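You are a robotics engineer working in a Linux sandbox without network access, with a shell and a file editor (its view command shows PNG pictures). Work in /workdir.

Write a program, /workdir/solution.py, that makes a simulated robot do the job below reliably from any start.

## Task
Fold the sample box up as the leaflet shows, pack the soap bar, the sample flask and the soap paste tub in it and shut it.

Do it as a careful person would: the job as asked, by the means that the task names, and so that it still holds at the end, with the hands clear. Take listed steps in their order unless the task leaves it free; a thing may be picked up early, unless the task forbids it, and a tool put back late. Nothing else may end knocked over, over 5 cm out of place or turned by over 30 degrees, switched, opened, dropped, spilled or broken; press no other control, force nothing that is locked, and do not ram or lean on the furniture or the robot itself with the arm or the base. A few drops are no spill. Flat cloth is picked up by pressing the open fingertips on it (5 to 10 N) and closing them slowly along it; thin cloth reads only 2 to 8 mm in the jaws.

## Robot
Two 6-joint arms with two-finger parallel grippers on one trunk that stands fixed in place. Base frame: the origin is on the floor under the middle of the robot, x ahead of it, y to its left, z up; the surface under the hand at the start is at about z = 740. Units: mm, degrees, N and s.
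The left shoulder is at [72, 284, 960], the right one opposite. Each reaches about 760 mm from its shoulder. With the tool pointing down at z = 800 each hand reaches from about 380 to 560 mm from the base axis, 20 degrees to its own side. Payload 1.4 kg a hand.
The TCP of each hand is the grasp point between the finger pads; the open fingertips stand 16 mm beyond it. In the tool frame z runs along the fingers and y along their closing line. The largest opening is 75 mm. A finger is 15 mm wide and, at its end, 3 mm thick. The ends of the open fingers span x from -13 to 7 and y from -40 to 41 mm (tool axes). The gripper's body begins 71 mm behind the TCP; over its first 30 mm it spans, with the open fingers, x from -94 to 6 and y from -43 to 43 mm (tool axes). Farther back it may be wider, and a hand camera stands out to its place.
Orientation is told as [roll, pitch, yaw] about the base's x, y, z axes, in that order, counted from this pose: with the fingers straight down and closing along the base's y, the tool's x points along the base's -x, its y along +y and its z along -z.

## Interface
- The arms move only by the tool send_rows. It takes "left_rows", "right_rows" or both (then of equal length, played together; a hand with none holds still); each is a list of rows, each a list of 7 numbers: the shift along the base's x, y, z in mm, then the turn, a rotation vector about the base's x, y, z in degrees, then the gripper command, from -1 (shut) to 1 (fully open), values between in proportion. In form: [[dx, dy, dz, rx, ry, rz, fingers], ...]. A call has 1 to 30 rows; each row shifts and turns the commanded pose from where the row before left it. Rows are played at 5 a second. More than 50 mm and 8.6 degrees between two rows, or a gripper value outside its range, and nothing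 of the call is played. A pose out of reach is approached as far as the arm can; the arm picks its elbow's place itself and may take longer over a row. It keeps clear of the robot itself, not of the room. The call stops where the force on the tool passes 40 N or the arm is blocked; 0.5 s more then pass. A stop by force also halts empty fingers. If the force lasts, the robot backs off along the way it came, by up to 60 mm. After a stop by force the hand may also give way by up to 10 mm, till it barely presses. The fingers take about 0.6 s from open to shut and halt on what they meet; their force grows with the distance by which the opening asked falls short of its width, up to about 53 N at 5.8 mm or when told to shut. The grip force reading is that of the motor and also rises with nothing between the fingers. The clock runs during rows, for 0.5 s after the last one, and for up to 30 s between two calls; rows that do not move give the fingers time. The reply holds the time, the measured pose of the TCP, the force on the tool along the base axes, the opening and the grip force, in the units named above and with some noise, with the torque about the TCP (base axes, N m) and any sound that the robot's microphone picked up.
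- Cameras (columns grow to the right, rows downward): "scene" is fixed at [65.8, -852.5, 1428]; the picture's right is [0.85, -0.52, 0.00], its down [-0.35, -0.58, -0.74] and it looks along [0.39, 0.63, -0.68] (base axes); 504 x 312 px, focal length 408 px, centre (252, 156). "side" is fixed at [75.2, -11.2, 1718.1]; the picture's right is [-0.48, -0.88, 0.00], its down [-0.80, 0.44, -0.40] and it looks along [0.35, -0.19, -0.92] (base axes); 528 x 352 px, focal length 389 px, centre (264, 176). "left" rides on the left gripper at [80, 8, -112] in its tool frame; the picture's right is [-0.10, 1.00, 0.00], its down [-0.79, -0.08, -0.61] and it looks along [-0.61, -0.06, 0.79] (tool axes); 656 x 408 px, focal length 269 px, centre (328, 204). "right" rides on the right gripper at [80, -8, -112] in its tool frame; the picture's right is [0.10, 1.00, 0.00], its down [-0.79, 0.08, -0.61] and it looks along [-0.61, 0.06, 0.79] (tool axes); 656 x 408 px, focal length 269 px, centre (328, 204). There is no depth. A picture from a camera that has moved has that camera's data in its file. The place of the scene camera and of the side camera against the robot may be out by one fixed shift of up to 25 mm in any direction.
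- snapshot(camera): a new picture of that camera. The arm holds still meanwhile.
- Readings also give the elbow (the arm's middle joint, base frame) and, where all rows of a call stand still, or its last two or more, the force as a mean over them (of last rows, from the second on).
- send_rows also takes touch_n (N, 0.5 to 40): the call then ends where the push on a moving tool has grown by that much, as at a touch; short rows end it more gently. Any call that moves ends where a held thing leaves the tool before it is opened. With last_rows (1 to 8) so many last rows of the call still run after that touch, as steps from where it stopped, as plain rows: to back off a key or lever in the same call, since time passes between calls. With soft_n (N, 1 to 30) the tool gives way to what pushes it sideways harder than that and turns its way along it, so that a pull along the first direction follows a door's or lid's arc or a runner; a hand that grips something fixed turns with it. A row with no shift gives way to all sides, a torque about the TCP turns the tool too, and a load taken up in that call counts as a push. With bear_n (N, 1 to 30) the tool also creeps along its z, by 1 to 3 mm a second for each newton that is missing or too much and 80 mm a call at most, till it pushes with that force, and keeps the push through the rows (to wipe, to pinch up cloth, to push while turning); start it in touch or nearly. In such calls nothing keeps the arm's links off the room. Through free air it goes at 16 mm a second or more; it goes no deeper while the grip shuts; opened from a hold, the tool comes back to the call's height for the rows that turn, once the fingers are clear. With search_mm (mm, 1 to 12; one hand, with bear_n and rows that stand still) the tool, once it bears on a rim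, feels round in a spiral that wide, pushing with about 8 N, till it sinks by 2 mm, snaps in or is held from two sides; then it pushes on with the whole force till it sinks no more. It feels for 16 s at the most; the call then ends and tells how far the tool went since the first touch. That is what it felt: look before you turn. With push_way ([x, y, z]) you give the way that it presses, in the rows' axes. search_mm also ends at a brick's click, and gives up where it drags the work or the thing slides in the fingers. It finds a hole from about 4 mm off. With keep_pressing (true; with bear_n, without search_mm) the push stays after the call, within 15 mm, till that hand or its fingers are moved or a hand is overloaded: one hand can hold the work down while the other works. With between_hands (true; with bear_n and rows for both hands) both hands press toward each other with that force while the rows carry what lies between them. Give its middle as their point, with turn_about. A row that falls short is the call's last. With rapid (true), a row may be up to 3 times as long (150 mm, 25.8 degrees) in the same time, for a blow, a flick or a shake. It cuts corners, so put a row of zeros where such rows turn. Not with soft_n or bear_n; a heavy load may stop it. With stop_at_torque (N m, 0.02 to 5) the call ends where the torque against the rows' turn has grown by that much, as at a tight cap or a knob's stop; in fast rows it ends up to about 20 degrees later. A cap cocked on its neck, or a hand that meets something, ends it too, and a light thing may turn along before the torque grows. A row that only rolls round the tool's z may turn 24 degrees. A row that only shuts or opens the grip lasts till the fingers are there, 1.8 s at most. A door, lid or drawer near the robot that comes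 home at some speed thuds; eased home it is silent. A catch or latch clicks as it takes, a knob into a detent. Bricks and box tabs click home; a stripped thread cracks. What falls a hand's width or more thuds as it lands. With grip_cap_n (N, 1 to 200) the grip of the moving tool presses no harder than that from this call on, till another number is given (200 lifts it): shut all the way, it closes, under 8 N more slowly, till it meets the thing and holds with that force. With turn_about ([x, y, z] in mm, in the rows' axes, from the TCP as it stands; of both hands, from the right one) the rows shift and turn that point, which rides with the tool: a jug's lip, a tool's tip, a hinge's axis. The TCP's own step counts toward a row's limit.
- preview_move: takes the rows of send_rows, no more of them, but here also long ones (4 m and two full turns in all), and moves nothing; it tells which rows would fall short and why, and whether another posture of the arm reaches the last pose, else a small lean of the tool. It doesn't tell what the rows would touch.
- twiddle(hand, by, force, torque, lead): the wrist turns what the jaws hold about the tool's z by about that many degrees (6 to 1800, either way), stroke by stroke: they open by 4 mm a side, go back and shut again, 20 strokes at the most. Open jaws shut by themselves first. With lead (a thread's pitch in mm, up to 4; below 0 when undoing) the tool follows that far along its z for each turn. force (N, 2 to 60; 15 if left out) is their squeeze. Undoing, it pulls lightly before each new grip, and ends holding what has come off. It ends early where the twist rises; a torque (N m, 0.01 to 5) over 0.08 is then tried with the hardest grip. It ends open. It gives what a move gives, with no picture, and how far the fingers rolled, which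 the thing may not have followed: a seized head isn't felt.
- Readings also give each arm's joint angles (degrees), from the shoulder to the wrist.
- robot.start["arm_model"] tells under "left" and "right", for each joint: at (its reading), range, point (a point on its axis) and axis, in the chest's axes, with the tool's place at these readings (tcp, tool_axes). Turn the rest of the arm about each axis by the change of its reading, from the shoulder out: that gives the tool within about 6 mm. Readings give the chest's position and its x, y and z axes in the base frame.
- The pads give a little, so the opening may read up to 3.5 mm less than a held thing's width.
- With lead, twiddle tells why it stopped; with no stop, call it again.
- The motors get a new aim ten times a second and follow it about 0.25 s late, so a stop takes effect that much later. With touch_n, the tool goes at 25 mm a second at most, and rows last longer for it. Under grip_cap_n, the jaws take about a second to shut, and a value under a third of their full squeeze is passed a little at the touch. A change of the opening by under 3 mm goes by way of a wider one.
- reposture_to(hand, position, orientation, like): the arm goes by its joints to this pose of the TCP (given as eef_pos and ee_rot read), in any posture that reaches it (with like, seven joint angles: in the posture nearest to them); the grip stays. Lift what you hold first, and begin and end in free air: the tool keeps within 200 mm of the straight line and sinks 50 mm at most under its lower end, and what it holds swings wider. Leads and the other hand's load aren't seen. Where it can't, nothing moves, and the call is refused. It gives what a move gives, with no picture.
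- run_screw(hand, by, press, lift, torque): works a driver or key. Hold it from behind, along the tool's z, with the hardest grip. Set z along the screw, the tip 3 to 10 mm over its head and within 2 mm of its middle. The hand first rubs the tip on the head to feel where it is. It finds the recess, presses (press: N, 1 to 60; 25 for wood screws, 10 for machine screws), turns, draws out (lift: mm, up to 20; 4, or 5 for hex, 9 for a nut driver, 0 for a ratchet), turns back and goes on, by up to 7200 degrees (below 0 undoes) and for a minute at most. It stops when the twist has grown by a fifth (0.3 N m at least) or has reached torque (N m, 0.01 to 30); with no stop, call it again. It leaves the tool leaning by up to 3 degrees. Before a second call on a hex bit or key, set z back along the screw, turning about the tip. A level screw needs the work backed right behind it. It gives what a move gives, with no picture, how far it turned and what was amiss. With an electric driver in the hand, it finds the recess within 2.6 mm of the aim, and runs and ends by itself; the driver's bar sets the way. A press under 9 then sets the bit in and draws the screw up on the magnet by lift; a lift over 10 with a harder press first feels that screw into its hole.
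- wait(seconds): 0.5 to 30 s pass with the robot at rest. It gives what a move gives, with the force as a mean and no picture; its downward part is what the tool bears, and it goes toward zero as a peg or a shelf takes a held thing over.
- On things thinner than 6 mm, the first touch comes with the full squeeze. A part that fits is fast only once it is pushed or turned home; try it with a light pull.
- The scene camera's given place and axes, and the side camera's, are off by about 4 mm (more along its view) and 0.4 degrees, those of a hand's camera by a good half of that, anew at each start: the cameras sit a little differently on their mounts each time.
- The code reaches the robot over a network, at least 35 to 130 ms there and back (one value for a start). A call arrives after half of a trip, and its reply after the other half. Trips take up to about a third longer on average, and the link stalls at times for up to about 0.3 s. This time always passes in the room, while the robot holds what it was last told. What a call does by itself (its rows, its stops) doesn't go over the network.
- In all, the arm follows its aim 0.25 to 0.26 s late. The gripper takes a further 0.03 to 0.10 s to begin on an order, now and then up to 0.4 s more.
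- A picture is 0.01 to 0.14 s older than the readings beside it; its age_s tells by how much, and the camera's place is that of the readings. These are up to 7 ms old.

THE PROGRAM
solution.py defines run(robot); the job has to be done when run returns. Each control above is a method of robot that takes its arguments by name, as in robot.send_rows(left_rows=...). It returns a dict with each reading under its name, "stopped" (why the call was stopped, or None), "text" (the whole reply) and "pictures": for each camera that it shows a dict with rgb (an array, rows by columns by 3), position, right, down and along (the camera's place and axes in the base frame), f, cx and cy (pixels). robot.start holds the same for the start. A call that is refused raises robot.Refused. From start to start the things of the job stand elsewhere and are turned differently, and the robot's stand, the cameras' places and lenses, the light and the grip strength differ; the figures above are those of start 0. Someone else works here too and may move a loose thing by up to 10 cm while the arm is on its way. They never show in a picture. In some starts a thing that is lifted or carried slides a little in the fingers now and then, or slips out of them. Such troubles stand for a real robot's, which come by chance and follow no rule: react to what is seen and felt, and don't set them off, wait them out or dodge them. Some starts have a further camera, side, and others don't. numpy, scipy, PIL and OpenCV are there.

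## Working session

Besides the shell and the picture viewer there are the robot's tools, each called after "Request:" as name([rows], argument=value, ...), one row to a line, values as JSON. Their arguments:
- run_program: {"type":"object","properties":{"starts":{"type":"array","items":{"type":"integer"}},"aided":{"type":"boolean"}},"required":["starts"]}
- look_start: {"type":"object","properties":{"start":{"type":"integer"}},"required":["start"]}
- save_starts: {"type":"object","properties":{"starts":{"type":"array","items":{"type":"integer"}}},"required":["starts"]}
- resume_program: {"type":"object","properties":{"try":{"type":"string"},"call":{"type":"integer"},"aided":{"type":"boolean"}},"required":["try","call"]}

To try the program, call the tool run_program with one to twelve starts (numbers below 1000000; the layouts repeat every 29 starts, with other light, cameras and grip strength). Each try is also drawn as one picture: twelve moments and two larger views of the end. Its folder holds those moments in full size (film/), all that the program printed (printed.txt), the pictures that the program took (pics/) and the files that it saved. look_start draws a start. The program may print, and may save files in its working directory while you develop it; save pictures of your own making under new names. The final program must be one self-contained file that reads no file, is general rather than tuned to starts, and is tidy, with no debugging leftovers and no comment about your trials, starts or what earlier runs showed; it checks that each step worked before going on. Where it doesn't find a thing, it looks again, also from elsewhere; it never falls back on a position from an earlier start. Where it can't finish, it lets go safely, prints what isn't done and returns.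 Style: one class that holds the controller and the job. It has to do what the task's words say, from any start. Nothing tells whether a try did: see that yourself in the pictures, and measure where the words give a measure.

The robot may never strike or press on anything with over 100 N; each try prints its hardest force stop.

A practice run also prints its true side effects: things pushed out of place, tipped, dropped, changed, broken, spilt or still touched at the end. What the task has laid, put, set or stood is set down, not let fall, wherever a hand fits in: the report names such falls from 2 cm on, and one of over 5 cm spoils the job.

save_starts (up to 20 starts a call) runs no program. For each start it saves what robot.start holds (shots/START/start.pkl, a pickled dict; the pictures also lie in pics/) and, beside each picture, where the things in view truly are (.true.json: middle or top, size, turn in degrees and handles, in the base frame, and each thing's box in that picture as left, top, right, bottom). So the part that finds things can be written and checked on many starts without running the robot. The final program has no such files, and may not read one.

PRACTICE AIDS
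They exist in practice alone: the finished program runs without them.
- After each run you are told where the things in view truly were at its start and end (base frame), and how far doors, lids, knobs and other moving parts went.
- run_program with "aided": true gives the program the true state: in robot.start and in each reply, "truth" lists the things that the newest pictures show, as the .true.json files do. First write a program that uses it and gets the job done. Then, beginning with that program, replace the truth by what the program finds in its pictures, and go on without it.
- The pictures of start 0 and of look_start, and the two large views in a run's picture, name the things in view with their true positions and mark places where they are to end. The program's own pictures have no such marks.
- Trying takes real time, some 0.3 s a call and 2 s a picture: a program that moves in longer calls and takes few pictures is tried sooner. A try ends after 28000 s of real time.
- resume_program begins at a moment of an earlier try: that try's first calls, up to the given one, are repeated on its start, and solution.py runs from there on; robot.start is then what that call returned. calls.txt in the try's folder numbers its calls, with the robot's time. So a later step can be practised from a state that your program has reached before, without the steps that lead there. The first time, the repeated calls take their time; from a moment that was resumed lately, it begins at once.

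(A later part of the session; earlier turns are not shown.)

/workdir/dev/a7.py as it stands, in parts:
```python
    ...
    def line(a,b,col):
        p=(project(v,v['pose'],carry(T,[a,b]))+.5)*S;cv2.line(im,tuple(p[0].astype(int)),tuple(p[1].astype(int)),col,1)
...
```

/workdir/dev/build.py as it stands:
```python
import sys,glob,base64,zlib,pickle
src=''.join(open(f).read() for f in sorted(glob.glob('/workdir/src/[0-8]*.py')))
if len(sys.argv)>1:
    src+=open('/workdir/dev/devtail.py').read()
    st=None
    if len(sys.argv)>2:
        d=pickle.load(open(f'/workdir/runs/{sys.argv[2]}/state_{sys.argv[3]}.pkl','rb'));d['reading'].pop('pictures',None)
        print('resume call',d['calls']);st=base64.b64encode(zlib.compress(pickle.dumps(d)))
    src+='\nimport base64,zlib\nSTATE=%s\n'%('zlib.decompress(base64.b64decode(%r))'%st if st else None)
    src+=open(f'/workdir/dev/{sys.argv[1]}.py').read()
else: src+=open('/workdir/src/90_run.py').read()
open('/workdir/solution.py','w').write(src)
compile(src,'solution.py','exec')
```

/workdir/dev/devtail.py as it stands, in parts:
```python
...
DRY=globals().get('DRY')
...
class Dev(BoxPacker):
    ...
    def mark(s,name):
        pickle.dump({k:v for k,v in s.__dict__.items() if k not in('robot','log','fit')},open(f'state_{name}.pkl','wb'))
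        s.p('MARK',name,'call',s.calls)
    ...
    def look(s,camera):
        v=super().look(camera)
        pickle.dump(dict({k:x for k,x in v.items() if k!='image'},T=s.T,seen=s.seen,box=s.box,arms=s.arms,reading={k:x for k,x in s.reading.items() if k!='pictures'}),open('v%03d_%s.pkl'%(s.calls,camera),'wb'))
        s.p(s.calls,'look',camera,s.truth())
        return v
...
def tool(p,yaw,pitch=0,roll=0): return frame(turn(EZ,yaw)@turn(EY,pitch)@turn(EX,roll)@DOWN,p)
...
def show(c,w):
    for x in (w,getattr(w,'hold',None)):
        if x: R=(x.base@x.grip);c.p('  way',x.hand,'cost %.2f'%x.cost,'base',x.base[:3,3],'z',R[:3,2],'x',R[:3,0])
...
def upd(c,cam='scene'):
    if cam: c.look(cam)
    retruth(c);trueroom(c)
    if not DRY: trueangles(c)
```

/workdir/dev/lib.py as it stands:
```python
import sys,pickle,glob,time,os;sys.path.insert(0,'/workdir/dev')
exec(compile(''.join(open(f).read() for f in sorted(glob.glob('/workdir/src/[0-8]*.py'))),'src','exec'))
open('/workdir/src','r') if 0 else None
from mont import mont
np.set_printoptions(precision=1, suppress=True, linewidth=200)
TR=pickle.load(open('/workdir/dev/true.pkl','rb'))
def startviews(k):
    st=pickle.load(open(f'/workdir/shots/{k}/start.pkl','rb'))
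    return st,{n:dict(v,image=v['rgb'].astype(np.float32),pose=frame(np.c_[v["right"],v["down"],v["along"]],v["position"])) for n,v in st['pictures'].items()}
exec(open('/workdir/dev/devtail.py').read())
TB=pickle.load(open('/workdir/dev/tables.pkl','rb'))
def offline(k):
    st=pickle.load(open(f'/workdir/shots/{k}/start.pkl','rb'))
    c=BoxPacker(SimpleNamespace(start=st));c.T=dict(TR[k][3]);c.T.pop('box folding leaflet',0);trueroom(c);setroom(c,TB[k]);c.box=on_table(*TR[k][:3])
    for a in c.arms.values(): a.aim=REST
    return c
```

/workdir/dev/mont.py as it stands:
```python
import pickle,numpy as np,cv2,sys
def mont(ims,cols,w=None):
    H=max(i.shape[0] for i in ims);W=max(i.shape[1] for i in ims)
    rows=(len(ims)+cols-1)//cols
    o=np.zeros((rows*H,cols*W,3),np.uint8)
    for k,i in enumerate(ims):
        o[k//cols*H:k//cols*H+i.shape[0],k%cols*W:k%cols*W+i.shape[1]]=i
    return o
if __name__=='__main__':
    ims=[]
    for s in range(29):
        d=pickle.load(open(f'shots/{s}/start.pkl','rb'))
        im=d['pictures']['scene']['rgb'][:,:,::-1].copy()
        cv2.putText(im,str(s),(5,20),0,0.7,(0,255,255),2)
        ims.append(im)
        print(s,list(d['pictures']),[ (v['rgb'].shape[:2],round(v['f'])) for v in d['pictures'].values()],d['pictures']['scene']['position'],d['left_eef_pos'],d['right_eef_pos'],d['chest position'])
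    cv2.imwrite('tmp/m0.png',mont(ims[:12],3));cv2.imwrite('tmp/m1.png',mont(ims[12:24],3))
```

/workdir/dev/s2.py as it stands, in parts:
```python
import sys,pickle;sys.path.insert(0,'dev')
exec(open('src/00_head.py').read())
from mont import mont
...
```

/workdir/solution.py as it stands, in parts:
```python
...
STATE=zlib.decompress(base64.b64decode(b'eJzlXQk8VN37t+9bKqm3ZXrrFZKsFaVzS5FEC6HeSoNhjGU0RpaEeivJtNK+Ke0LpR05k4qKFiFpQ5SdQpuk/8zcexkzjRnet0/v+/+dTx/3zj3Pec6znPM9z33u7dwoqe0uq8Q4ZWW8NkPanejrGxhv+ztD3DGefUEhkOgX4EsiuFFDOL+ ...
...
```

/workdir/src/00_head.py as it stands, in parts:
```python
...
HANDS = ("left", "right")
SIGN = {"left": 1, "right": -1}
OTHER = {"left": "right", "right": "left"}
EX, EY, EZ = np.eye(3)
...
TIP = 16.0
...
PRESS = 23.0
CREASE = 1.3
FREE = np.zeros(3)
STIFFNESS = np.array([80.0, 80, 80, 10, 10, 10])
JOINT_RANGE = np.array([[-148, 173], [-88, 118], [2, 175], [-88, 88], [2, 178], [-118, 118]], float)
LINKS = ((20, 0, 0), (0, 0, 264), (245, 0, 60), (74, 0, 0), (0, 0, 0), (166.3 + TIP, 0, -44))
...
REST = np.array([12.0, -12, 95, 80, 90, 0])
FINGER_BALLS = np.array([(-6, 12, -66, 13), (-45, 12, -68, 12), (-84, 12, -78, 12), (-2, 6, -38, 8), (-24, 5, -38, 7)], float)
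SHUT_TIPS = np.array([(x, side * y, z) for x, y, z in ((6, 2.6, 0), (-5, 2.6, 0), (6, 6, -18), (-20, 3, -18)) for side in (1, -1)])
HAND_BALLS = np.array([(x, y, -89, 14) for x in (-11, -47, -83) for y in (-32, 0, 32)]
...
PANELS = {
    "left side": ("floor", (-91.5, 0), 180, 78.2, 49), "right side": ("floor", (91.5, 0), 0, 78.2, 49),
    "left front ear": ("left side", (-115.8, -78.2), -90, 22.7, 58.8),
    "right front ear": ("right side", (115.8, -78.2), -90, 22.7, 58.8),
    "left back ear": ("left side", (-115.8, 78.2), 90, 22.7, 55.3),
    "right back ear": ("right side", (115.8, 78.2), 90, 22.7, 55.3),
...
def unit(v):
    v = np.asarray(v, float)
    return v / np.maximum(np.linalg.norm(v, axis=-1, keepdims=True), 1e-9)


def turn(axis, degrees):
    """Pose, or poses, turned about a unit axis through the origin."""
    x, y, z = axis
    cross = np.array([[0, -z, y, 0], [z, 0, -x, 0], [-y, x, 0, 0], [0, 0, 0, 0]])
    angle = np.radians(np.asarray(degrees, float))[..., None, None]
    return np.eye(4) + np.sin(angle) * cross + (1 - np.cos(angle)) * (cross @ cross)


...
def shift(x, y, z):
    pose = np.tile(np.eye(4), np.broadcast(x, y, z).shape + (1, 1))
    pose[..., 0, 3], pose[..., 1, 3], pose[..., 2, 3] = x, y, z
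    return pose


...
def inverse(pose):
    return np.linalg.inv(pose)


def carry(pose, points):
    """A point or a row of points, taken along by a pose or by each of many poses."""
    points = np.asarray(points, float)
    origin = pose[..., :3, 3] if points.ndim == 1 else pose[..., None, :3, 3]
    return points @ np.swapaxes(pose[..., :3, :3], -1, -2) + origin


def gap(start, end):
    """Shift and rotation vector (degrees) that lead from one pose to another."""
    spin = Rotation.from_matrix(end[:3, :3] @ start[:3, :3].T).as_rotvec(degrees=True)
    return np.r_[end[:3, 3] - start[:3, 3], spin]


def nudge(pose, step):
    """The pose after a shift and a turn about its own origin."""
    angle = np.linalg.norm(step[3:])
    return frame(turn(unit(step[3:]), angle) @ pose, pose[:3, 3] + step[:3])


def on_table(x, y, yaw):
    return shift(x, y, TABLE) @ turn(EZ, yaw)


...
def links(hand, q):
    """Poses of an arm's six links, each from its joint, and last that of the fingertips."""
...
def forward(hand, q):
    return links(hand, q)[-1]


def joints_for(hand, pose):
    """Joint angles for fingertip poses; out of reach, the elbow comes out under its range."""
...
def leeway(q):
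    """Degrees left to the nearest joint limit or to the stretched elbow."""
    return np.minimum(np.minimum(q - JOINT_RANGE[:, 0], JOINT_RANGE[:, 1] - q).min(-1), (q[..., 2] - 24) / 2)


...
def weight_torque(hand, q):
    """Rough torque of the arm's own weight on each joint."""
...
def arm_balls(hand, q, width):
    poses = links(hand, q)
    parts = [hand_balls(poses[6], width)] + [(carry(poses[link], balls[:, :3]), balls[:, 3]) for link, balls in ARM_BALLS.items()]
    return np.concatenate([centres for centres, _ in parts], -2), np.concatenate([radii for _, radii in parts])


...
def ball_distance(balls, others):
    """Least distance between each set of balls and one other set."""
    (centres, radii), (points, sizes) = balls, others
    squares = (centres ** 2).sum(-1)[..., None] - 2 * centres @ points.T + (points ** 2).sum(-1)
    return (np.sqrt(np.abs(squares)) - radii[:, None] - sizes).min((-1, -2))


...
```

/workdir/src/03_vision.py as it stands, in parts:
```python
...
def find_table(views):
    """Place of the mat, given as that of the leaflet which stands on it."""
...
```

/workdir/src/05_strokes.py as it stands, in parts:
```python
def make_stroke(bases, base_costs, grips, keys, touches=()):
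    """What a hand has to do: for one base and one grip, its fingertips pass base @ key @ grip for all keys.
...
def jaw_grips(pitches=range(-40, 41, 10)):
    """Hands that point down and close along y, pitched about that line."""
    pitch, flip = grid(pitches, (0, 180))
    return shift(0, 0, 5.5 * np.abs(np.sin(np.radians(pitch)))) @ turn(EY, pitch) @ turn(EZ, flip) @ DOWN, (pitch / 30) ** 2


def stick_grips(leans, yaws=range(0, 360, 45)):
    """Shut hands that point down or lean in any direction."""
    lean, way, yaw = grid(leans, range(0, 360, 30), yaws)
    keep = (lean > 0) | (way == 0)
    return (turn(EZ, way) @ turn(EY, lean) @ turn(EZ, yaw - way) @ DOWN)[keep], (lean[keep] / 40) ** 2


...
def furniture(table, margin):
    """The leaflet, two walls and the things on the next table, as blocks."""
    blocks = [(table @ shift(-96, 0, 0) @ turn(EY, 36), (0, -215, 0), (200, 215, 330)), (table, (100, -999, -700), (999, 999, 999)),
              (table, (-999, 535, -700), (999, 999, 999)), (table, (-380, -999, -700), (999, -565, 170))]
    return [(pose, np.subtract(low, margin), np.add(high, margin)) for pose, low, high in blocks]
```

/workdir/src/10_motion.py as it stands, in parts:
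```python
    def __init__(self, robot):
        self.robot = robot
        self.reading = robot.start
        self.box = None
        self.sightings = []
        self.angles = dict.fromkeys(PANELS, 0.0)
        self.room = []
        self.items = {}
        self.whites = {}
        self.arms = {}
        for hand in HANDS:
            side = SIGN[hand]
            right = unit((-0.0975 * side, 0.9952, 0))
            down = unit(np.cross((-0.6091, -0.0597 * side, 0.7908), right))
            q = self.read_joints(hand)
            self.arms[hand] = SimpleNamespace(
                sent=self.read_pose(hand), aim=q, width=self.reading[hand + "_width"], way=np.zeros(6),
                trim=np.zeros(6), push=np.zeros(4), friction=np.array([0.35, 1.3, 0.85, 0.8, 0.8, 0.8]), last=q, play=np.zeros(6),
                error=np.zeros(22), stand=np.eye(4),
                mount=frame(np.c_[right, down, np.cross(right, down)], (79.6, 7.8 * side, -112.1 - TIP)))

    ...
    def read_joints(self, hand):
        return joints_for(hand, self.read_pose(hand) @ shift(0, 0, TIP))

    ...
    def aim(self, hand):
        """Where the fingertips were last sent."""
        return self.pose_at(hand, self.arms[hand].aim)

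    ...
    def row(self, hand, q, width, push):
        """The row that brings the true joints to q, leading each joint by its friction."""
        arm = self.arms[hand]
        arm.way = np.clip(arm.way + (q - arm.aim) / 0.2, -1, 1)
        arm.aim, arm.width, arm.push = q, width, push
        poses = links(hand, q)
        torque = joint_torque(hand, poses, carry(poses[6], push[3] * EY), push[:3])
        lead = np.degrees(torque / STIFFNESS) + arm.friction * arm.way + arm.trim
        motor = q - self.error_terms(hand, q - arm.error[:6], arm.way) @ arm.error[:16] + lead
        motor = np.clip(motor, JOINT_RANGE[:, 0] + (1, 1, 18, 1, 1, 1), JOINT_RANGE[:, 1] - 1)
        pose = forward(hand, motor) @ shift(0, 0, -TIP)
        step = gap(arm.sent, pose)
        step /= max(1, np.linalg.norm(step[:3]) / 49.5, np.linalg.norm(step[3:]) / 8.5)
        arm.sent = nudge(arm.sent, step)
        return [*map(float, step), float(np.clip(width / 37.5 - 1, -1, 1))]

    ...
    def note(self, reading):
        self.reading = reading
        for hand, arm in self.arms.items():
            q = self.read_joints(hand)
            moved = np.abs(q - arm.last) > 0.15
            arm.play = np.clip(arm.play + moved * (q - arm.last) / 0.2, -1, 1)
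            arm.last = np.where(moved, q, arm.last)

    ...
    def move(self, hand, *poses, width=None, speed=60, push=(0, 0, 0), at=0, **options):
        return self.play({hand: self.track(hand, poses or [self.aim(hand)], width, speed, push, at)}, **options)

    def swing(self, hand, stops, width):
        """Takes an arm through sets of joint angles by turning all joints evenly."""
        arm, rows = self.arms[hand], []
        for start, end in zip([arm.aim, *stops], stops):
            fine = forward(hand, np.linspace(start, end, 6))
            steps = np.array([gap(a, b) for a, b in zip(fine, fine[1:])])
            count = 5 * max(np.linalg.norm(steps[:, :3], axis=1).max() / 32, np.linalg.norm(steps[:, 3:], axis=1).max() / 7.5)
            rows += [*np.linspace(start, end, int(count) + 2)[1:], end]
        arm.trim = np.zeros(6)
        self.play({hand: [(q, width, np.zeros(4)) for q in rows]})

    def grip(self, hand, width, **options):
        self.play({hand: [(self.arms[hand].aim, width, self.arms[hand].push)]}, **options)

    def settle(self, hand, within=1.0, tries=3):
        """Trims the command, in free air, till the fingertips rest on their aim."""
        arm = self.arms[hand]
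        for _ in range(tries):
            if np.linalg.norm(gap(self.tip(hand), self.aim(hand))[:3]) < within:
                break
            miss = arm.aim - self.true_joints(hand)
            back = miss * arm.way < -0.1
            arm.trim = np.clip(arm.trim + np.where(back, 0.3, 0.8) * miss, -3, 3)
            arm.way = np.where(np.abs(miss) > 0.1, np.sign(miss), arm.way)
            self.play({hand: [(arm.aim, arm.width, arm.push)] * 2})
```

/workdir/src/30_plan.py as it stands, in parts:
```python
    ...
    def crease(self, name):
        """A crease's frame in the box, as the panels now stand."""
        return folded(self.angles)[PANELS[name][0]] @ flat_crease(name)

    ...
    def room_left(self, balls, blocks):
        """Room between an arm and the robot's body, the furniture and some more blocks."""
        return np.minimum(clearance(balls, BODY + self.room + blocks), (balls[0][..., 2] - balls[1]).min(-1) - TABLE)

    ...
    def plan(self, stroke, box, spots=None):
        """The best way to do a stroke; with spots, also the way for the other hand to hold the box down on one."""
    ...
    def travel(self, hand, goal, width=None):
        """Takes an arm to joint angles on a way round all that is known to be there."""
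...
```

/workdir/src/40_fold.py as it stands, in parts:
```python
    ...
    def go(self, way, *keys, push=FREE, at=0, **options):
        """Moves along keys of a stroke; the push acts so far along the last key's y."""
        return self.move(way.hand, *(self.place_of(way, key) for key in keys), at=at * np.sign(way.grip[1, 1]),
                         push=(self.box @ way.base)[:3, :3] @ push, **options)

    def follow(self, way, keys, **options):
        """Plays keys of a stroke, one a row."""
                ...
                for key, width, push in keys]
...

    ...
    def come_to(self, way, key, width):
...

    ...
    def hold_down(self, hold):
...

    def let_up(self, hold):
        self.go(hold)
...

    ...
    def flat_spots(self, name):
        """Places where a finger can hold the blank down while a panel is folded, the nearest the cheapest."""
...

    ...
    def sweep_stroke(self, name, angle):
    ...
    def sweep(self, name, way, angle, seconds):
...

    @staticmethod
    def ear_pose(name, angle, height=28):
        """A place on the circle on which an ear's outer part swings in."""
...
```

View /workdir/tmp/m.png

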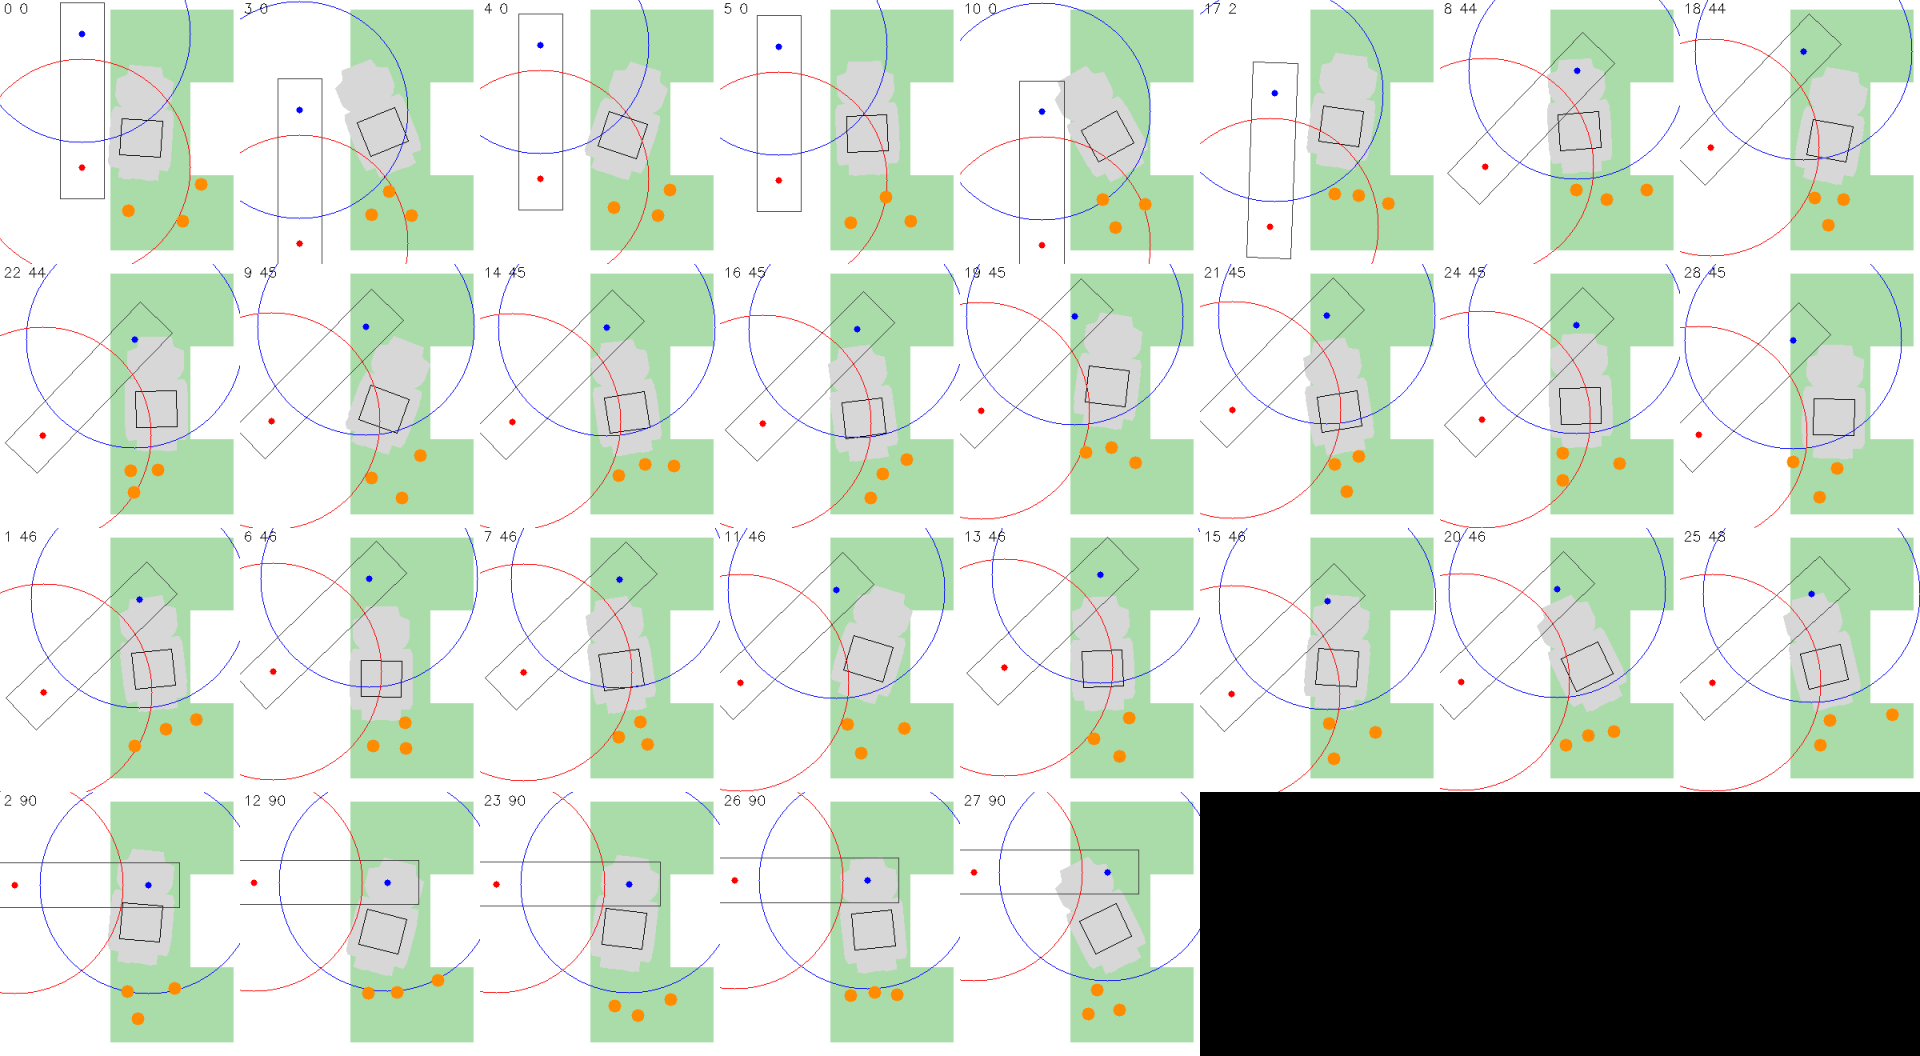

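```bash
cd /workdir && cat > dev/fr.py <<'E'
exec(open('/workdir/dev/lib.py').read())
np.set_printoptions(precision=2)
for f in sys.argv[1:]:
  D=[];fh=open(glob.glob(f'runs/{f}*/moves.pk')[0],'rb')
  while 1:
    try: D.append(pickle.load(fh))
    except EOFError: break
  for h in HANDS:
    d=[x for x in D if x[0]==h and not np.any(x[6][:3]) and forward(h,x[3])[2,3]>757]
    q0,q,s,w=[np.array([x[i] for x in d]) for i in (2,3,4,5)]
    g=np.array([weight_torque(h,a) for a in q]);e=s-q
    print(f,h,len(d))
    for j in range(6):
        m=np.abs(q-q0)[:,j]>1.5
        A=np.c_[np.ones(len(d)),w[:,j],g[:,j],w[:,j]*np.abs(g[:,j])][m]
        x=least_squares(lambda x:np.r_[A@x-e[m,j],x*.01],np.zeros(4),loss='soft_l1',f_scale=.1).x
        r=A@x-e[m,j];print(' j',j,m.sum(),x,'med|r| %.2f p90 %.2f'%(np.median(abs(r)),np.percentile(abs(r),90)),'g',g[m,j].min().round(1),g[m,j].max().round(1), 'e+',np.median(e[m&(w[:,j]>0),j]).round(2),'e-',np.median(e[m&(w[:,j]<0),j]).round(2))
E
ls runs/*/moves.pk; python3 dev/fr.py 032
```

```text
runs/032_start18/moves.pk
032 left 40
 j 0 25 [-0.11  0.47  0.    0.  ] med|r| 0.16 p90 0.53 g 0.0 0.0 e+ 0.36 e- -0.59
 j 1 34 [ 0.37 -0.81 -0.1   0.22] med|r| 0.30 p90 0.86 g 3.2 12.7 e+ 0.9 e- -0.86
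 j 2 34 [-0.91  1.65 -0.06 -0.16] med|r| 0.40 p90 1.34 g 3.0 5.5 e+ -0.23 e- -2.07
 j 3 38 [0.05 0.8  2.17 0.19] med|r| 0.58 p90 2.33 g -0.3 1.0 e+ 1.88 e- 0.2
 j 4 27 [-0.47  1.21  8.86 -0.01] med|r| 0.34 p90 1.89 g -0.2 0.3 e+ 0.78 e- -0.97
 j 5 27 [0.02 0.83 0.   0.  ] med|r| 0.16 p90 0.41 g 0.0 0.0 e+ 0.89 e- -0.82
032 right 22
 j 0 14 [-0.28  0.3   0.    0.  ] med|r| 0.11 p90 0.25 g 0.0 0.0 e+ 0.05 e- -0.6
 j 1 18 [ 1.89  1.63 -0.26 -0.01] med|r| 0.28 p90 0.68 g 3.1 12.9 e+ 0.58 e- -0.84
 j 2 21 [-0.59 14.45  0.39 -2.86] med|r| 0.62 p90 1.75 g 4.3 5.3 e+ 1.28 e- 1.12
 j 3 22 [-1.23  1.4   2.72  0.49] med|r| 0.40 p90 1.27 g 0.1 0.5 e+ 1.51 e- -2.23
 j 4 10 [-1.11  1.45  1.81 -1.81] med|r| 0.11 p90 0.39 g -0.0 0.2 e+ 0.3 e- -2.18
 j 5 16 [-0.52  0.86  0.    0.  ] med|r| 0.11 p90 0.61 g 0.0 0.0 e+ 0.33 e- -1.35
```

```bash
cd /workdir && cat > dev/g1.py <<'E'
def run(robot):
    c=Dev(robot,STATE);rng=np.random.default_rng(1)
    c.room=furniture(on_table(*find_table([c.look('scene')])),35)
    [c.travel(h,REST) for h in HANDS]
    D=[]
    def rec(h,tag):
        a=c.arms[h];D.append((h,tag,c.read_joints(h),joints_for(h,a.sent@shift(0,0,TIP)),a.way.copy()))
    for h in HANDS:
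        n=0
        while n<14:
            p=tool([rng.uniform(280,520),rng.uniform(-50,350)*SIGN[h],rng.uniform(810,860)],rng.uniform(-100,100),rng.uniform(-35,20),rng.uniform(-25,25))
            q=joints_for(h,p)
            if leeway(q)<12 or c.room_left(arm_balls(h,q,75),[])<45 or ball_distance(arm_balls(h,q,75),arm_balls(OTHER[h],REST,75))<60: continue
            n+=1
            c.travel(h,q);rec(h,'swing')
            c.note(c.robot.wait(seconds=1.5));rec(h,'wait')
            for sp,d in((40,25),(15,8),(15,8)):
                c.move(h,shift(*unit(rng.normal(size=3))*d)@c.aim(h),speed=sp);rec(h,'m%d'%d)
            c.note(c.robot.wait(seconds=1.5));rec(h,'wait2')
        c.travel(h,REST)
    pickle.dump(D,open('D.pkl','wb'))
E
python3 dev/build.py g1; python3 dev/dry.py 18
```

```text
dry ok 2s
```

Request:
run_program(starts=[18,5], aided=true)

```text
start 18: the program ran to its end; ended at 308 s after 173 calls; force stops 0; side effects: none; picture: runs/033_start18/film.png
truly, at the start (base frame, mm): sample box middle [424.0, 93.0, 741.0], turned 34.0 degrees; soap bar middle [553.0, -139.0, 751.0], turned -49.0 degrees; sample box inside top [423.0, 94.0, 743.0], turned 34.0 degrees; sample flask middle [683.0, -185.0, 750.0], turned 19.0 degrees; soap paste tub middle [652.0, -53.0, 750.0], turned 60.0 degrees; sample box left back ear middle [269.0, 117.0, 741.0], turned to 0.0 degrees (shut 90.0, open 0.0); sample box back wall middle [365.0, 181.0, 741.0], turned to -0.0 degrees (shut 90.0, open 0.0); sample box left side middle [328.0, 29.0, 741.0], turned to 0.0 degrees (shut 90.0, open 0.0); sample box left lid wing middle [220.0, 209.0, 741.0], turned to 0.0 degrees (shut 90.0, open 0.0); sample box left front ear middle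 [388.0, -61.0, 741.0], turned to -0.0 degrees (shut 90.0, open 0.0); sample box lid middle [309.0, 265.0, 741.0], turned to 0.0 degrees (shut 90.0, open 0.0); sample box front wall middle [483.0, 5.0, 741.0], turned to -0.0 degrees (shut 90.0, open 0.0); sample box right back ear middle [462.0, 245.0, 741.0], turned to 0.0 degrees (shut 90.0, open 0.0); sample box right side middle [521.0, 157.0, 741.0], turned to 0.0 degrees (shut 90.0, open 0.0); sample box wall top middle [499.0, -19.0, 741.0], turned to -0.0 degrees (shut 90.0, open 0.0); sample box right lid wing middle [396.0, 327.0, 741.0], turned to 0.0 degrees (shut 90.0, open 0.0)
truly, at the end (base frame, mm): sample box middle [424.0, 93.0, 741.0], turned 34.0 degrees; soap bar middle [553.0, -139.0, 751.0], turned -49.0 degrees; sample box inside top [423.0, 94.0, 743.0], turned 34.0 degrees; sample flask middle [683.0, -185.0, 750.0], turned 19.0 degrees; soap paste tub middle [652.0, -53.0, 750.0], turned 60.0 degrees; sample box lid middle [309.0, 265.0, 741.0], turned to 0.0 degrees (shut 90.0, open 0.0); sample box left lid wing middle [220.0, 209.0, 741.0], turned to 0.0 degrees (shut 90.0, open 0.0); sample box lid flap middle [256.0, 346.0, 741.0], turned to 0.0 degrees (shut 90.0, open 0.0); sample box back wall middle [365.0, 181.0, 741.0], turned to -0.0 degrees (shut 90.0, open 0.0); sample box right lid wing middle [396.0, 327.0, 741.0], turned to 0.0 degrees (shut 90.0, open 0.0); sample box left back ear middle [269.0, 117.0, 741.0], turned to 0.0 degrees (shut 90.0, open 0.0); sample box right back ear middle [462.0, 245.0, 741.0], turned to 0.0 degrees (shut 90.0, open 0.0); box folding leaflet middle [584.0, 322.0, 873.0], turned -45.0 degrees; sample box left front ear middle [388.0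, -61.0, 741.0], turned to -0.0 degrees (shut 90.0, open 0.0); sample box left side middle [328.0, 29.0, 741.0], turned to 0.0 degrees (shut 90.0, open 0.0); sample box right side middle [521.0, 157.0, 741.0], turned to 0.0 degrees (shut 90.0, open 0.0)
truly, parts that move: sample box left back ear turns from 90 (shut) to 0 (open) degrees: 0 at the start, 0 to 0 on the way, 0 at the end; sample box back wall turns from 90 (shut) to 0 (open) degrees: -0 at the start, -0 to -0 on the way, -0 at the end; sample box left side turns from 90 (shut) to 0 (open) degrees: 0 at the start, 0 to 0 on the way, 0 at the end; sample box left lid wing turns from 90 (shut) to 0 (open) degrees: 0 at the start, 0 to 0 on the way, 0 at the end; sample box left front ear turns from 90 (shut) to 0 (open) degrees: -0 at the start, -0 to -0 on the way, -0 at the end; sample box lid turns from 90 (shut) to 0 (open) degrees: 0 at the start, 0 to 0 on the way, 0 at the end; sample box front wall turns from 90 (shut) to 0 (open) degrees: -0 at the start, -0 to -0 on the way, -0 at the end; sample box right back ear turns from 90 (shut) to 0 (open) degrees: 0 at the start, 0 to 0 on the way, 0 at the end

start 5: the program ran to its end; ended at 308 s after 173 calls; force stops 0; side effects: none; picture: runs/033_start5/film.png
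truly, at the start (base frame, mm): sample box middle [457.0, -90.0, 741.0], turned 2.0 degrees; soap bar middle [541.0, -378.0, 751.0], turned -41.0 degrees; sample box inside top [457.0, -88.0, 743.0], turned 2.0 degrees; sample flask middle [384.0, -492.0, 750.0], turned 165.0 degrees; soap paste tub middle [654.0, -486.0, 750.0], turned -129.0 degrees; sample box left back ear middle [337.0, 11.0, 741.0], turned to 0.0 degrees (shut 90.0, open 0.0); sample box left side middle [341.0, -95.0, 741.0], turned to 0.0 degrees (shut 90.0, open 0.0); sample box left lid wing middle [343.0, 116.0, 741.0], turned to 0.0 degrees (shut 90.0, open 0.0); sample box left front ear middle [345.0, -202.0, 741.0], turned to -0.0 degrees (shut 90.0, open 0.0); sample box back wall middle [453.0, 16.0, 741.0], turned to -0.0 degrees (shut 90.0, open 0.0); sample box lid middle [449.0, 117.0, 741.0], turned to 0.0 degrees (shut 90.0, open 0.0); sample box inner wall middle [463.0, -252.0, 741.0], turned to 0.0 degrees (shut 90.0, open 0.0); sample box wall top middle [462.0, -224.0, 741.0], turned to -0.0 degrees (shut 90.0, open 0.0); sample box front wall middle [461.0, -196.0, 741.0], turned to -0.0 degrees (shut 90.0, open 0.0); sample box lid flap middle [445.0, 213.0, 741.0], turned to 0.0 degrees (shut 90.0, open 0.0); sample box right back ear middle [569.0, 20.0, 741.0], turned to 0.0 degrees (shut 90.0, open 0.0)
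truly, at the end (base frame, mm): sample box middle [457.0, -90.0, 741.0], turned 2.0 degrees; soap bar middle [541.0, -378.0, 751.0], turned -41.0 degrees; sample box inside top [457.0, -88.0, 743.0], turned 2.0 degrees; sample flask middle [384.0, -492.0, 750.0], turned 165.0 degrees; soap paste tub middle [654.0, -486.0, 750.0], turned -129.0 degrees; sample box left front ear middle [345.0, -202.0, 741.0], turned to -0.0 degrees (shut 90.0, open 0.0); sample box left lid wing middle [343.0, 116.0, 741.0], turned to 0.0 degrees (shut 90.0, open 0.0); sample box left side middle [341.0, -95.0, 741.0], turned to 0.0 degrees (shut 90.0, open 0.0); sample box lid flap middle [445.0, 213.0, 741.0], turned to 0.0 degrees (shut 90.0, open 0.0); sample box inner wall middle [463.0, -252.0, 741.0], turned to 0.0 degrees (shut 90.0, open 0.0); sample box wall top middle [462.0, -224.0, 741.0], turned to -0.0 degrees (shut 90.0, open 0.0); sample box front wall middle [461.0, -196.0, 741.0], turned to -0.0 degrees (shut 90.0, open 0.0); sample box lid middle [449.0, 117.0, 741.0], turned to 0.0 degrees (shut 90.0, open 0.0); sample box left back ear middle [337.0, 11.0, 741.0], turned to 0.0 degrees (shut 90.0, open 0.0); sample box back wall middle [453.0, 16.0, 741.0], turned to -0.0 degrees (shut 90.0, open 0.0); sample box right front ear middle [577.0, -193.0, 741.0], turned to -0.0 degrees (shut 90.0, open 0.0)
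truly, parts that move: sample box left back ear turns from 90 (shut) to 0 (open) degrees: 0 at the start, 0 to 0 on the way, 0 at the end; sample box left side turns from 90 (shut) to 0 (open) degrees: 0 at the start, 0 to 0 on the way, 0 at the end; sample box left lid wing turns from 90 (shut) to 0 (open) degrees: 0 at the start, 0 to 0 on the way, 0 at the end; sample box left front ear turns from 90 (shut) to 0 (open) degrees: -0 at the start, -0 to -0 on the way, -0 at the end; sample box back wall turns from 90 (shut) to 0 (open) degrees: -0 at the start, -0 to -0 on the way, -0 at the end; sample box lid turns from 90 (shut) to 0 (open) degrees: 0 at the start, 0 to 0 on the way, 0 at the end; sample box inner wall turns from 90 (shut) to 0 (open) degrees: 0 at the start, 0 to 0 on the way, 0 at the end; sample box wall top turns from 90 (shut) to 0 (open) degrees: -0 at the start, -0 to -0 on the way, -0 at the end
```

```bash
cd /workdir && cat > dev/fr.py <<'E'
exec(open('/workdir/dev/lib.py').read())
np.set_printoptions(precision=2)
ims=[]
for f in sorted(glob.glob('runs/033*/D.pkl')):
  D=pickle.load(open(f,'rb'))
  for h in HANDS:
    d=[x for x in D if x[0]==h];tag=np.array([x[1] for x in d])
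    q,s,w=[np.array([x[i] for x in d]) for i in (2,3,4)]
    g=np.array([weight_torque(h,a) for a in q]);e=s-q;dq=np.r_[q[:1]*0+9,np.diff(q,axis=0)]
    print(f,h,'creep',np.abs(dq[tag=='wait']).mean(0),np.abs(dq[tag=='wait2']).mean(0))
    for j in range(6):
        im=np.full((200,260,3),255,np.uint8);x=g[:,j] if np.ptp(g[:,j])>1e-3 else q[:,j]
        for y in range(-3,4): cv2.line(im,(0,100-30*y),(255,100-30*y),(200,200,200) if y else (0,0,0))
        for i in range(len(d)):
            if tag[i][0]!='w': cv2.circle(im,(int(10+230*(x[i]-x.min())/np.ptp(x)),int(100-30*e[i,j])),3,(0,0,255) if w[i,j]>0 else (255,0,0),1 if tag[i]=='swing' else -1)
        ims.append(im)
cv2.imwrite('tmp/m.png',mont(ims,6))
E
python3 dev/fr.py
```

```text
runs/033_start18/D.pkl left creep [0.05 0.06 0.09 0.2  0.13 0.36] [0.05 0.07 0.14 0.18 0.06 0.13]
runs/033_start18/D.pkl right creep [0.04 0.04 0.07 0.15 0.14 0.33] [0.04 0.08 0.08 0.14 0.07 0.12]
runs/033_start5/D.pkl left creep [0.04 0.07 0.08 0.16 0.1  0.39] [0.05 0.08 0.05 0.17 0.06 0.1 ]
runs/033_start5/D.pkl right creep [0.04 0.04 0.04 0.1  0.11 0.29] [0.03 0.05 0.1  0.16 0.05 0.09]
```

View /workdir/tmp/m.png

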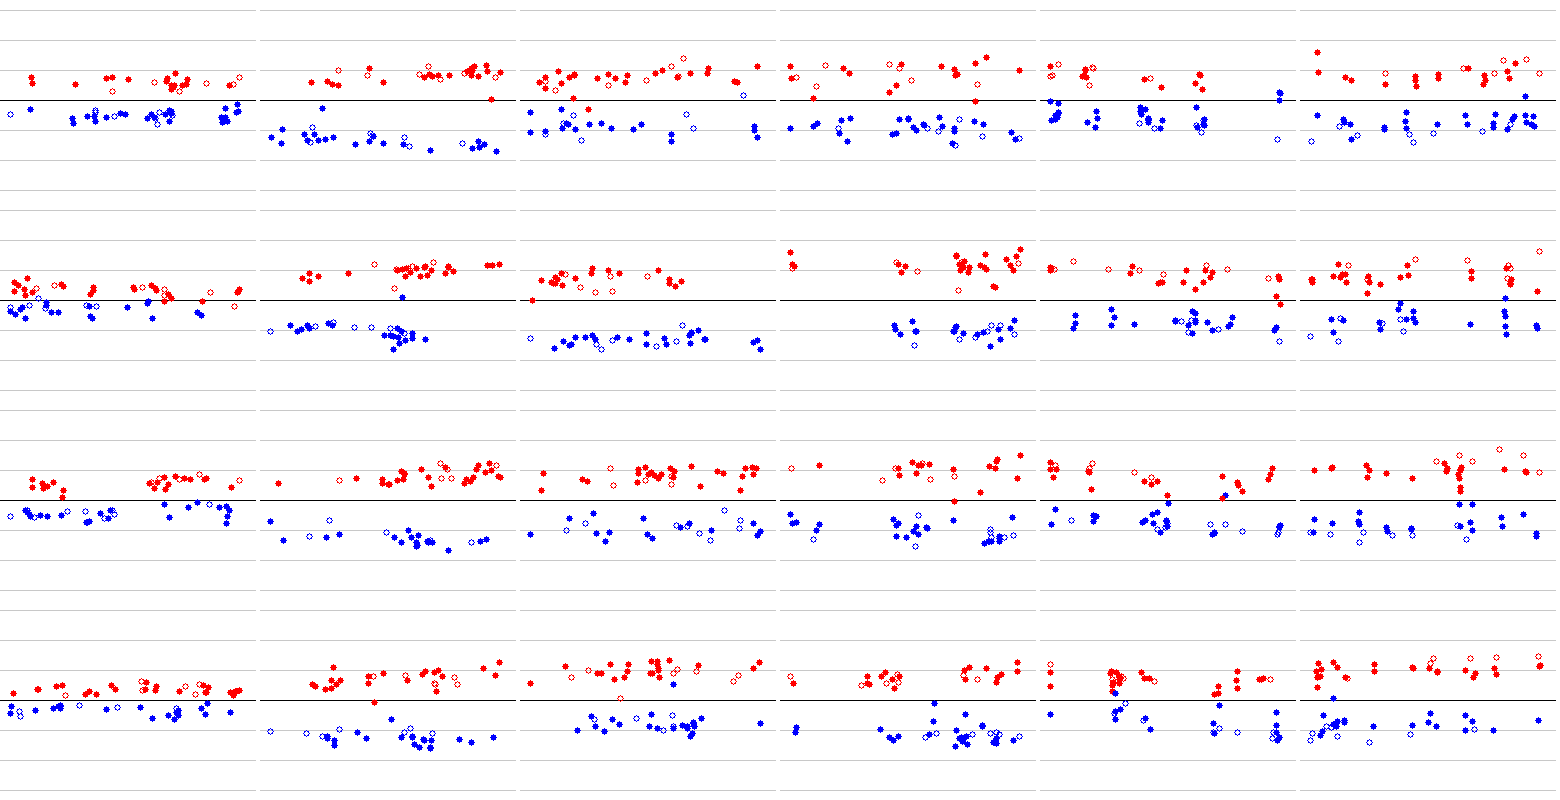

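```bash
cd /workdir && cat > dev/fr.py <<'E'
exec(open('/workdir/dev/lib.py').read())
np.set_printoptions(precision=2)
R=[[] for _ in range(6)]
for f in sorted(glob.glob('runs/033*/D.pkl')):
  D=pickle.load(open(f,'rb'))
  for h in HANDS:
    d=[x for x in D if x[0]==h];tag=np.array([x[1] for x in d])
    q,s,w=[np.array([x[i] for x in d]) for i in (2,3,4)]
    g=np.array([weight_torque(h,a) for a in q]);e=s-q;dq=np.r_[q[:1]*0+9,np.diff(q,axis=0)]
    for j in range(6):
        m=np.array([t[0]!='w' for t in tag])&(abs(dq[:,j])>.25)&(abs(w[:,j])>.9)
        sc=(0.5+0.055*g[:,1]) if j==1 else 1
        A=np.c_[np.ones(len(d)),w[:,j]*sc,g[:,j]*(j==4),w[:,j]*(tag=='m25'),w[:,j]*(tag=='swing')][m]
        x=np.linalg.lstsq(A,e[m,j],rcond=None)[0];r=A@x-e[m,j]
        best=max(((np.abs(np.mean(r*ww*np.exp(2j*np.pi*q[m,j]/P)))*2,P,i) for P in 1/np.linspace(1/60,1,1500) for i,ww in enumerate((1,w[m,j]))))
        R[j].append(f'{x} sd {r.std():.2f} ripple {best[0]:.2f} P {best[1]:.2f} {best[2]}')
for j in range(6):
    for r in R[j]: print(j,r)
E
python3 dev/fr.py
```

```text
0 [ 0.01  0.53  0.    0.09 -0.02] sd 0.14 ripple 0.08 P 5.56 0
0 [ 0.01  0.36  0.    0.05 -0.13] sd 0.16 ripple 0.11 P 2.59 1
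0 [0.07 0.51 0.   0.04 0.03] sd 0.16 ripple 0.10 P 39.69 0
0 [-0.02  0.38  0.   -0.07 -0.05] sd 0.12 ripple 0.09 P 16.86 0
1 [-0.29  1.41  0.    0.01 -0.03] sd 0.15 ripple 0.09 P 1.06 0
1 [-0.08  1.3   0.    0.02 -0.05] sd 0.18 ripple 0.11 P 5.21 0
1 [-0.26  1.34  0.    0.02  0.03] sd 0.20 ripple 0.15 P 2.10 1
1 [-0.29  1.29  0.    0.07 -0.16] sd 0.16 ripple 0.09 P 3.15 1
2 [-0.07  0.86  0.    0.03 -0.11] sd 0.26 ripple 0.14 P 3.60 0
2 [-0.33  1.02  0.   -0.01 -0.05] sd 0.20 ripple 0.13 P 2.15 0
2 [-0.09  0.91 -0.    0.03 -0.12] sd 0.23 ripple 0.12 P 5.85 0
2 [ 0.08  0.92  0.    0.04 -0.12] sd 0.19 ripple 0.12 P 1.07 0
3 [ 0.    0.93 -0.    0.15  0.03] sd 0.26 ripple 0.14 P 3.49 0
3 [0.06 1.05 0.   0.19 0.12] sd 0.20 ripple 0.16 P 17.24 1
3 [-0.01  1.03  0.    0.02  0.01] sd 0.26 ripple 0.19 P 2.38 1
3 [-0.21  0.95  0.    0.09 -0.04] sd 0.19 ripple 0.11 P 16.15 1
4 [-0.    0.78 -1.07 -0.    0.01] sd 0.16 ripple 0.12 P 1.22 1
4 [ 0.04  0.78 -0.88  0.1   0.16] sd 0.15 ripple 0.12 P 2.22 1
4 [ 0.05  0.79 -1.28  0.09  0.09] sd 0.16 ripple 0.12 P 2.13 0
4 [-0.    0.86 -1.29 -0.12 -0.07] sd 0.15 ripple 0.15 P 55.62 1
5 [-0.02  0.7   0.    0.27  0.39] sd 0.20 ripple 0.14 P 1.01 1
5 [0.05 0.7  0.   0.2  0.34] sd 0.22 ripple 0.17 P 2.42 1
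5 [0.06 0.89 0.   0.08 0.36] sd 0.17 ripple 0.13 P 1.55 0
5 [ 0.07  0.88 -0.    0.06  0.31] sd 0.19 ripple 0.13 P 7.21 0
```

```bash
cd /workdir && python3 - <<'E'
import re
def sub(f,a,b):
    s=open(f).read();assert a in s,(f,a);open(f,'w').write(s.replace(a,b))
f='src/10_motion.py'
sub(f,"trim=np.zeros(6), push=np.zeros(4), friction=np.array([0.35, 1.3, 0.85, 0.8, 0.8, 0.8]), last=q, play=np.zeros(6),\n                error","trim=np.zeros(6), push=np.zeros(4), last=q, play=np.zeros(6), error")
sub(f,"        arm.aim, arm.width, arm.push = q, width, push\n        poses = links(hand, q)\n","        arm.trim = arm.trim * np.exp(-np.abs(q - arm.aim) / 3)\n        arm.aim, arm.width, arm.push = q, width, push\n        poses, weight = links(hand, q), weight_torque(hand, q)\n")
sub(f,"+ arm.friction * arm.way + arm.trim","+ (FRICTION + LOAD_FRICTION * weight) * arm.way - SAG * weight + arm.trim")
sub(f,"""            back = miss * arm.way < -0.1
            arm.trim = np.clip(arm.trim + np.where(back, 0.3, 0.8) * miss, -3, 3)
            arm.way = np.where(np.abs(miss) > 0.1, np.sign(miss), arm.way)
""","""            back = miss * np.sign(arm.way) < -0.1
            arm.trim = np.where(back, -0.15 * np.sign(miss), np.clip(arm.trim + 0.8 * miss, -3, 3))
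            arm.way = np.where(np.abs(miss) > 0.1, np.sign(miss), arm.way)
""")
sub(f,"        arm.trim = np.zeros(6)\n","")
sub('src/00_head.py',"JOINT_RANGE =","FRICTION = np.array([0.43, 0.66, 0.88, 0.97, 0.78, 0.75])\nLOAD_FRICTION = np.array([0, 0.073, 0, 0, 0, 0])\nSAG = np.array([0, 0.025, 0.02, 0, 1.1, 0])\nJOINT_RANGE =")
sub('src/00_head.py',"SHUT_TIPS = np.array([(x, side * y, z) for x, y, z in ((6, 2.6, 0), (-5, 2.6, 0), (6, 6, -18), (-20, 3, -18)) for side in (1, -1)])",
"""SHUT_TIPS = np.array([(x, side * y, -up) for up in range(0, 61, 3) for side in (1, -1)
                      for x, y in ((6, np.interp(up, (0, 27, 45, 68), (2.6, 7.2, 14.6, 24))),
                                   (np.interp(up, (0, 16, 41, 60), (-5, -19, -36, -50)), 2.6))])""")
s=open('src/40_fold.py').read()
s=s[:s.index("    @staticmethod\n    def ear_pose")]+'''    def ear_base(self, name):
        """The foot of an ear's crease: x along the unfolded ear, z up; with the sense of its fold about z."""
        across, along = np.sign(PANELS[name][1])
        return shift(92.5 * across, 78.2 * along, 0) @ turn(EZ, 90 * along), across * along

    @staticmethod
    def ear_touch(grips, angle):
        """The point of the shut fingers that meets an ear at an angle first."""
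        points = carry(grips, SHUT_TIPS)
        normal = np.sign(angle) * turn(EZ, angle)[:3, 1] + 0.12 * np.cos(np.radians(angle)) * EZ
        first = (points @ normal - 99 * (points[..., 2] > 44 - EAR_HEIGHT)).argmax(-1)
        return np.take_along_axis(points, first[..., None, None], -2)[..., 0, :]

    def ear_stroke(self, name):
        base, sense = self.ear_base(name)
        grips, costs = stick_grips((0, 15, 30), range(0, 360, 30))
        touches = np.array([self.ear_touch(grips, sense * angle) for angle in (5, 40, 90, 140)])
        costs = costs + touches[:2, :, 2].sum(0) / 25 + (np.linalg.norm(touches[..., :2], axis=2).max(0) / 25) ** 2
        keys = [(shift(*carry(turn(EZ, sense * angle), (44, 0, height))), 0, FREE)
                for angle, height in ((-30, 65), (-30, EAR_HEIGHT), (30, EAR_HEIGHT), (90, EAR_HEIGHT), (140, EAR_HEIGHT))]
        return make_stroke([base], [0], (grips, costs), keys, (name,))

    def fold_ear(self, name, way, angle, seconds):
        sense = self.ear_base(name)[1]

        def key(part, force=1.8):
            spin = turn(EZ, sense * part)
            x, y, _ = 44 * spin[:3, 0] - self.ear_touch(way.grip, sense * max(part, 1))
            return shift(x, y, EAR_HEIGHT), 0, sense * force * np.clip(part / 12, 0, 1) * spin[:3, 1]

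        self.come_to(way, shift(0, 0, 50) @ key(-22)[0], 0)
        self.go(way, key(-22)[0], speed=40)
        for chunk in np.array_split(np.arange(-20, angle + 1, 5), 8):
            self.follow(way, [key(part) for part in chunk])
        self.note(self.robot.wait(seconds=seconds))
        self.follow(way, [key(part, 0) for part in np.linspace(angle, 60, 8)])
        self.go(way, shift(0, 0, 50) @ key(60)[0])

    def pinch_grips(self, name, places, depth=20):
        """Jaws astride a raised panel."""
        grips, costs = jaw_grips()
        edge = self.crease(name) @ turn(EX, self.angles[name] - 90) @ shift(places, 0, PANELS[name][4] - depth)
        return (edge[:, None] @ grips).reshape(-1, 4, 4), np.tile(costs, len(places))

    def carry_stroke(self, name, box, target):
        step = gap(box, target)
        keys = [(shift(0, 0, 30), 30, FREE)] + [(inverse(box) @ nudge(box, part * step), 30, FREE) for part in (0, 0.5, 1)]
        return make_stroke([np.eye(4)], [0], self.pinch_grips(name, (-45, 0, 45)), keys, tuple(PANELS))

    def carry_box(self, way, target):
        end = inverse(self.box) @ target
        self.come_to(way, shift(0, 0, 30), 30)
        self.go(way, np.eye(4), speed=40)
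        self.grip(way.hand, 0, grip_cap_n=30)
        self.go(way, shift(0, 0, 2) @ end, speed=50)
        self.settle(way.hand, 3)
        self.grip(way.hand, 30, grip_cap_n=200)
        self.go(way, shift(0, 0, 35) @ end)
        self.box = target
'''
open('src/40_fold.py','w').write(s)
sub('src/00_head.py',"CREASE = 1.3\n","CREASE = 1.3\nEAR_HEIGHT = 13.0\n")
E
cat > dev/sub.py <<'E'
def sub(f,a,b):
    f='/workdir/'+(f if '/' in f else __import__('glob').glob('src/'+f+'*',root_dir='/workdir')[0])
    s=open(f).read();assert s.count(a)==1,(f,s.count(a),a);open(f,'w').write(s.replace(a,b))
E
cat > dev/f4.py <<'E'
def run(robot):
    c=Dev(robot,STATE)
    if DRY: c.angles.update({'left side':19,'right side':80})
    n='left side'
    w=c.plan(c.sweep_stroke(n,140),c.box,[s for s in c.flat_spots(n) if s[1]<80]);show(c,w)
    c.hold_down(w.hold);c.sweep(n,w,140,10);upd(c,w.hand);c.travel(w.hand,REST);c.let_up(w.hold);upd(c)
    if DRY: c.angles[n]=80
    tg=c.table@shift(-315,20,0)
    w=c.plan(c.carry_stroke(n,c.box,tg),c.box);show(c,w);c.carry_box(w,tg);upd(c,w.hand);c.p('=moved',gap(tg,c.box));c.travel(w.hand,REST);upd(c)
    c.mark('sides2')
    for n,a in (('left front ear',140),('right front ear',150),('left back ear',160),('right back ear',150)):
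        w=c.plan(c.ear_stroke(n),c.box,c.flat_spots(n));show(c,w);s=c.ear_base(n)[1];c.p('=touch',c.ear_touch(w.grip,5*s),c.ear_touch(w.grip,40*s))
        c.hold_down(w.hold);c.fold_ear(n,w,a,5);upd(c,w.hand);c.travel(w.hand,REST);c.let_up(w.hold);upd(c)
    c.mark('ears')
E
python3 dev/build.py f4 032_start18 sides; python3 dev/dry.py 18
```

```text
resume call 121
    self.swing(hand, stops, width)
    ~~~~~~~~~~^^^^^^^^^^^^^^^^^^^^
  File "/workdir/solution.py", line 528, in swing
    self.play({hand: [(q, width, np.zeros(4)) for q in rows]})
    ~~~~~~~~~^^^^^^^^^^^^^^^^^^^^^^^^^^^^^^^^^^^^^^^^^^^^^^^^^
  File "/workdir/solution.py", line 1034, in play
    assert m>-5
           ^^^^
AssertionError
```

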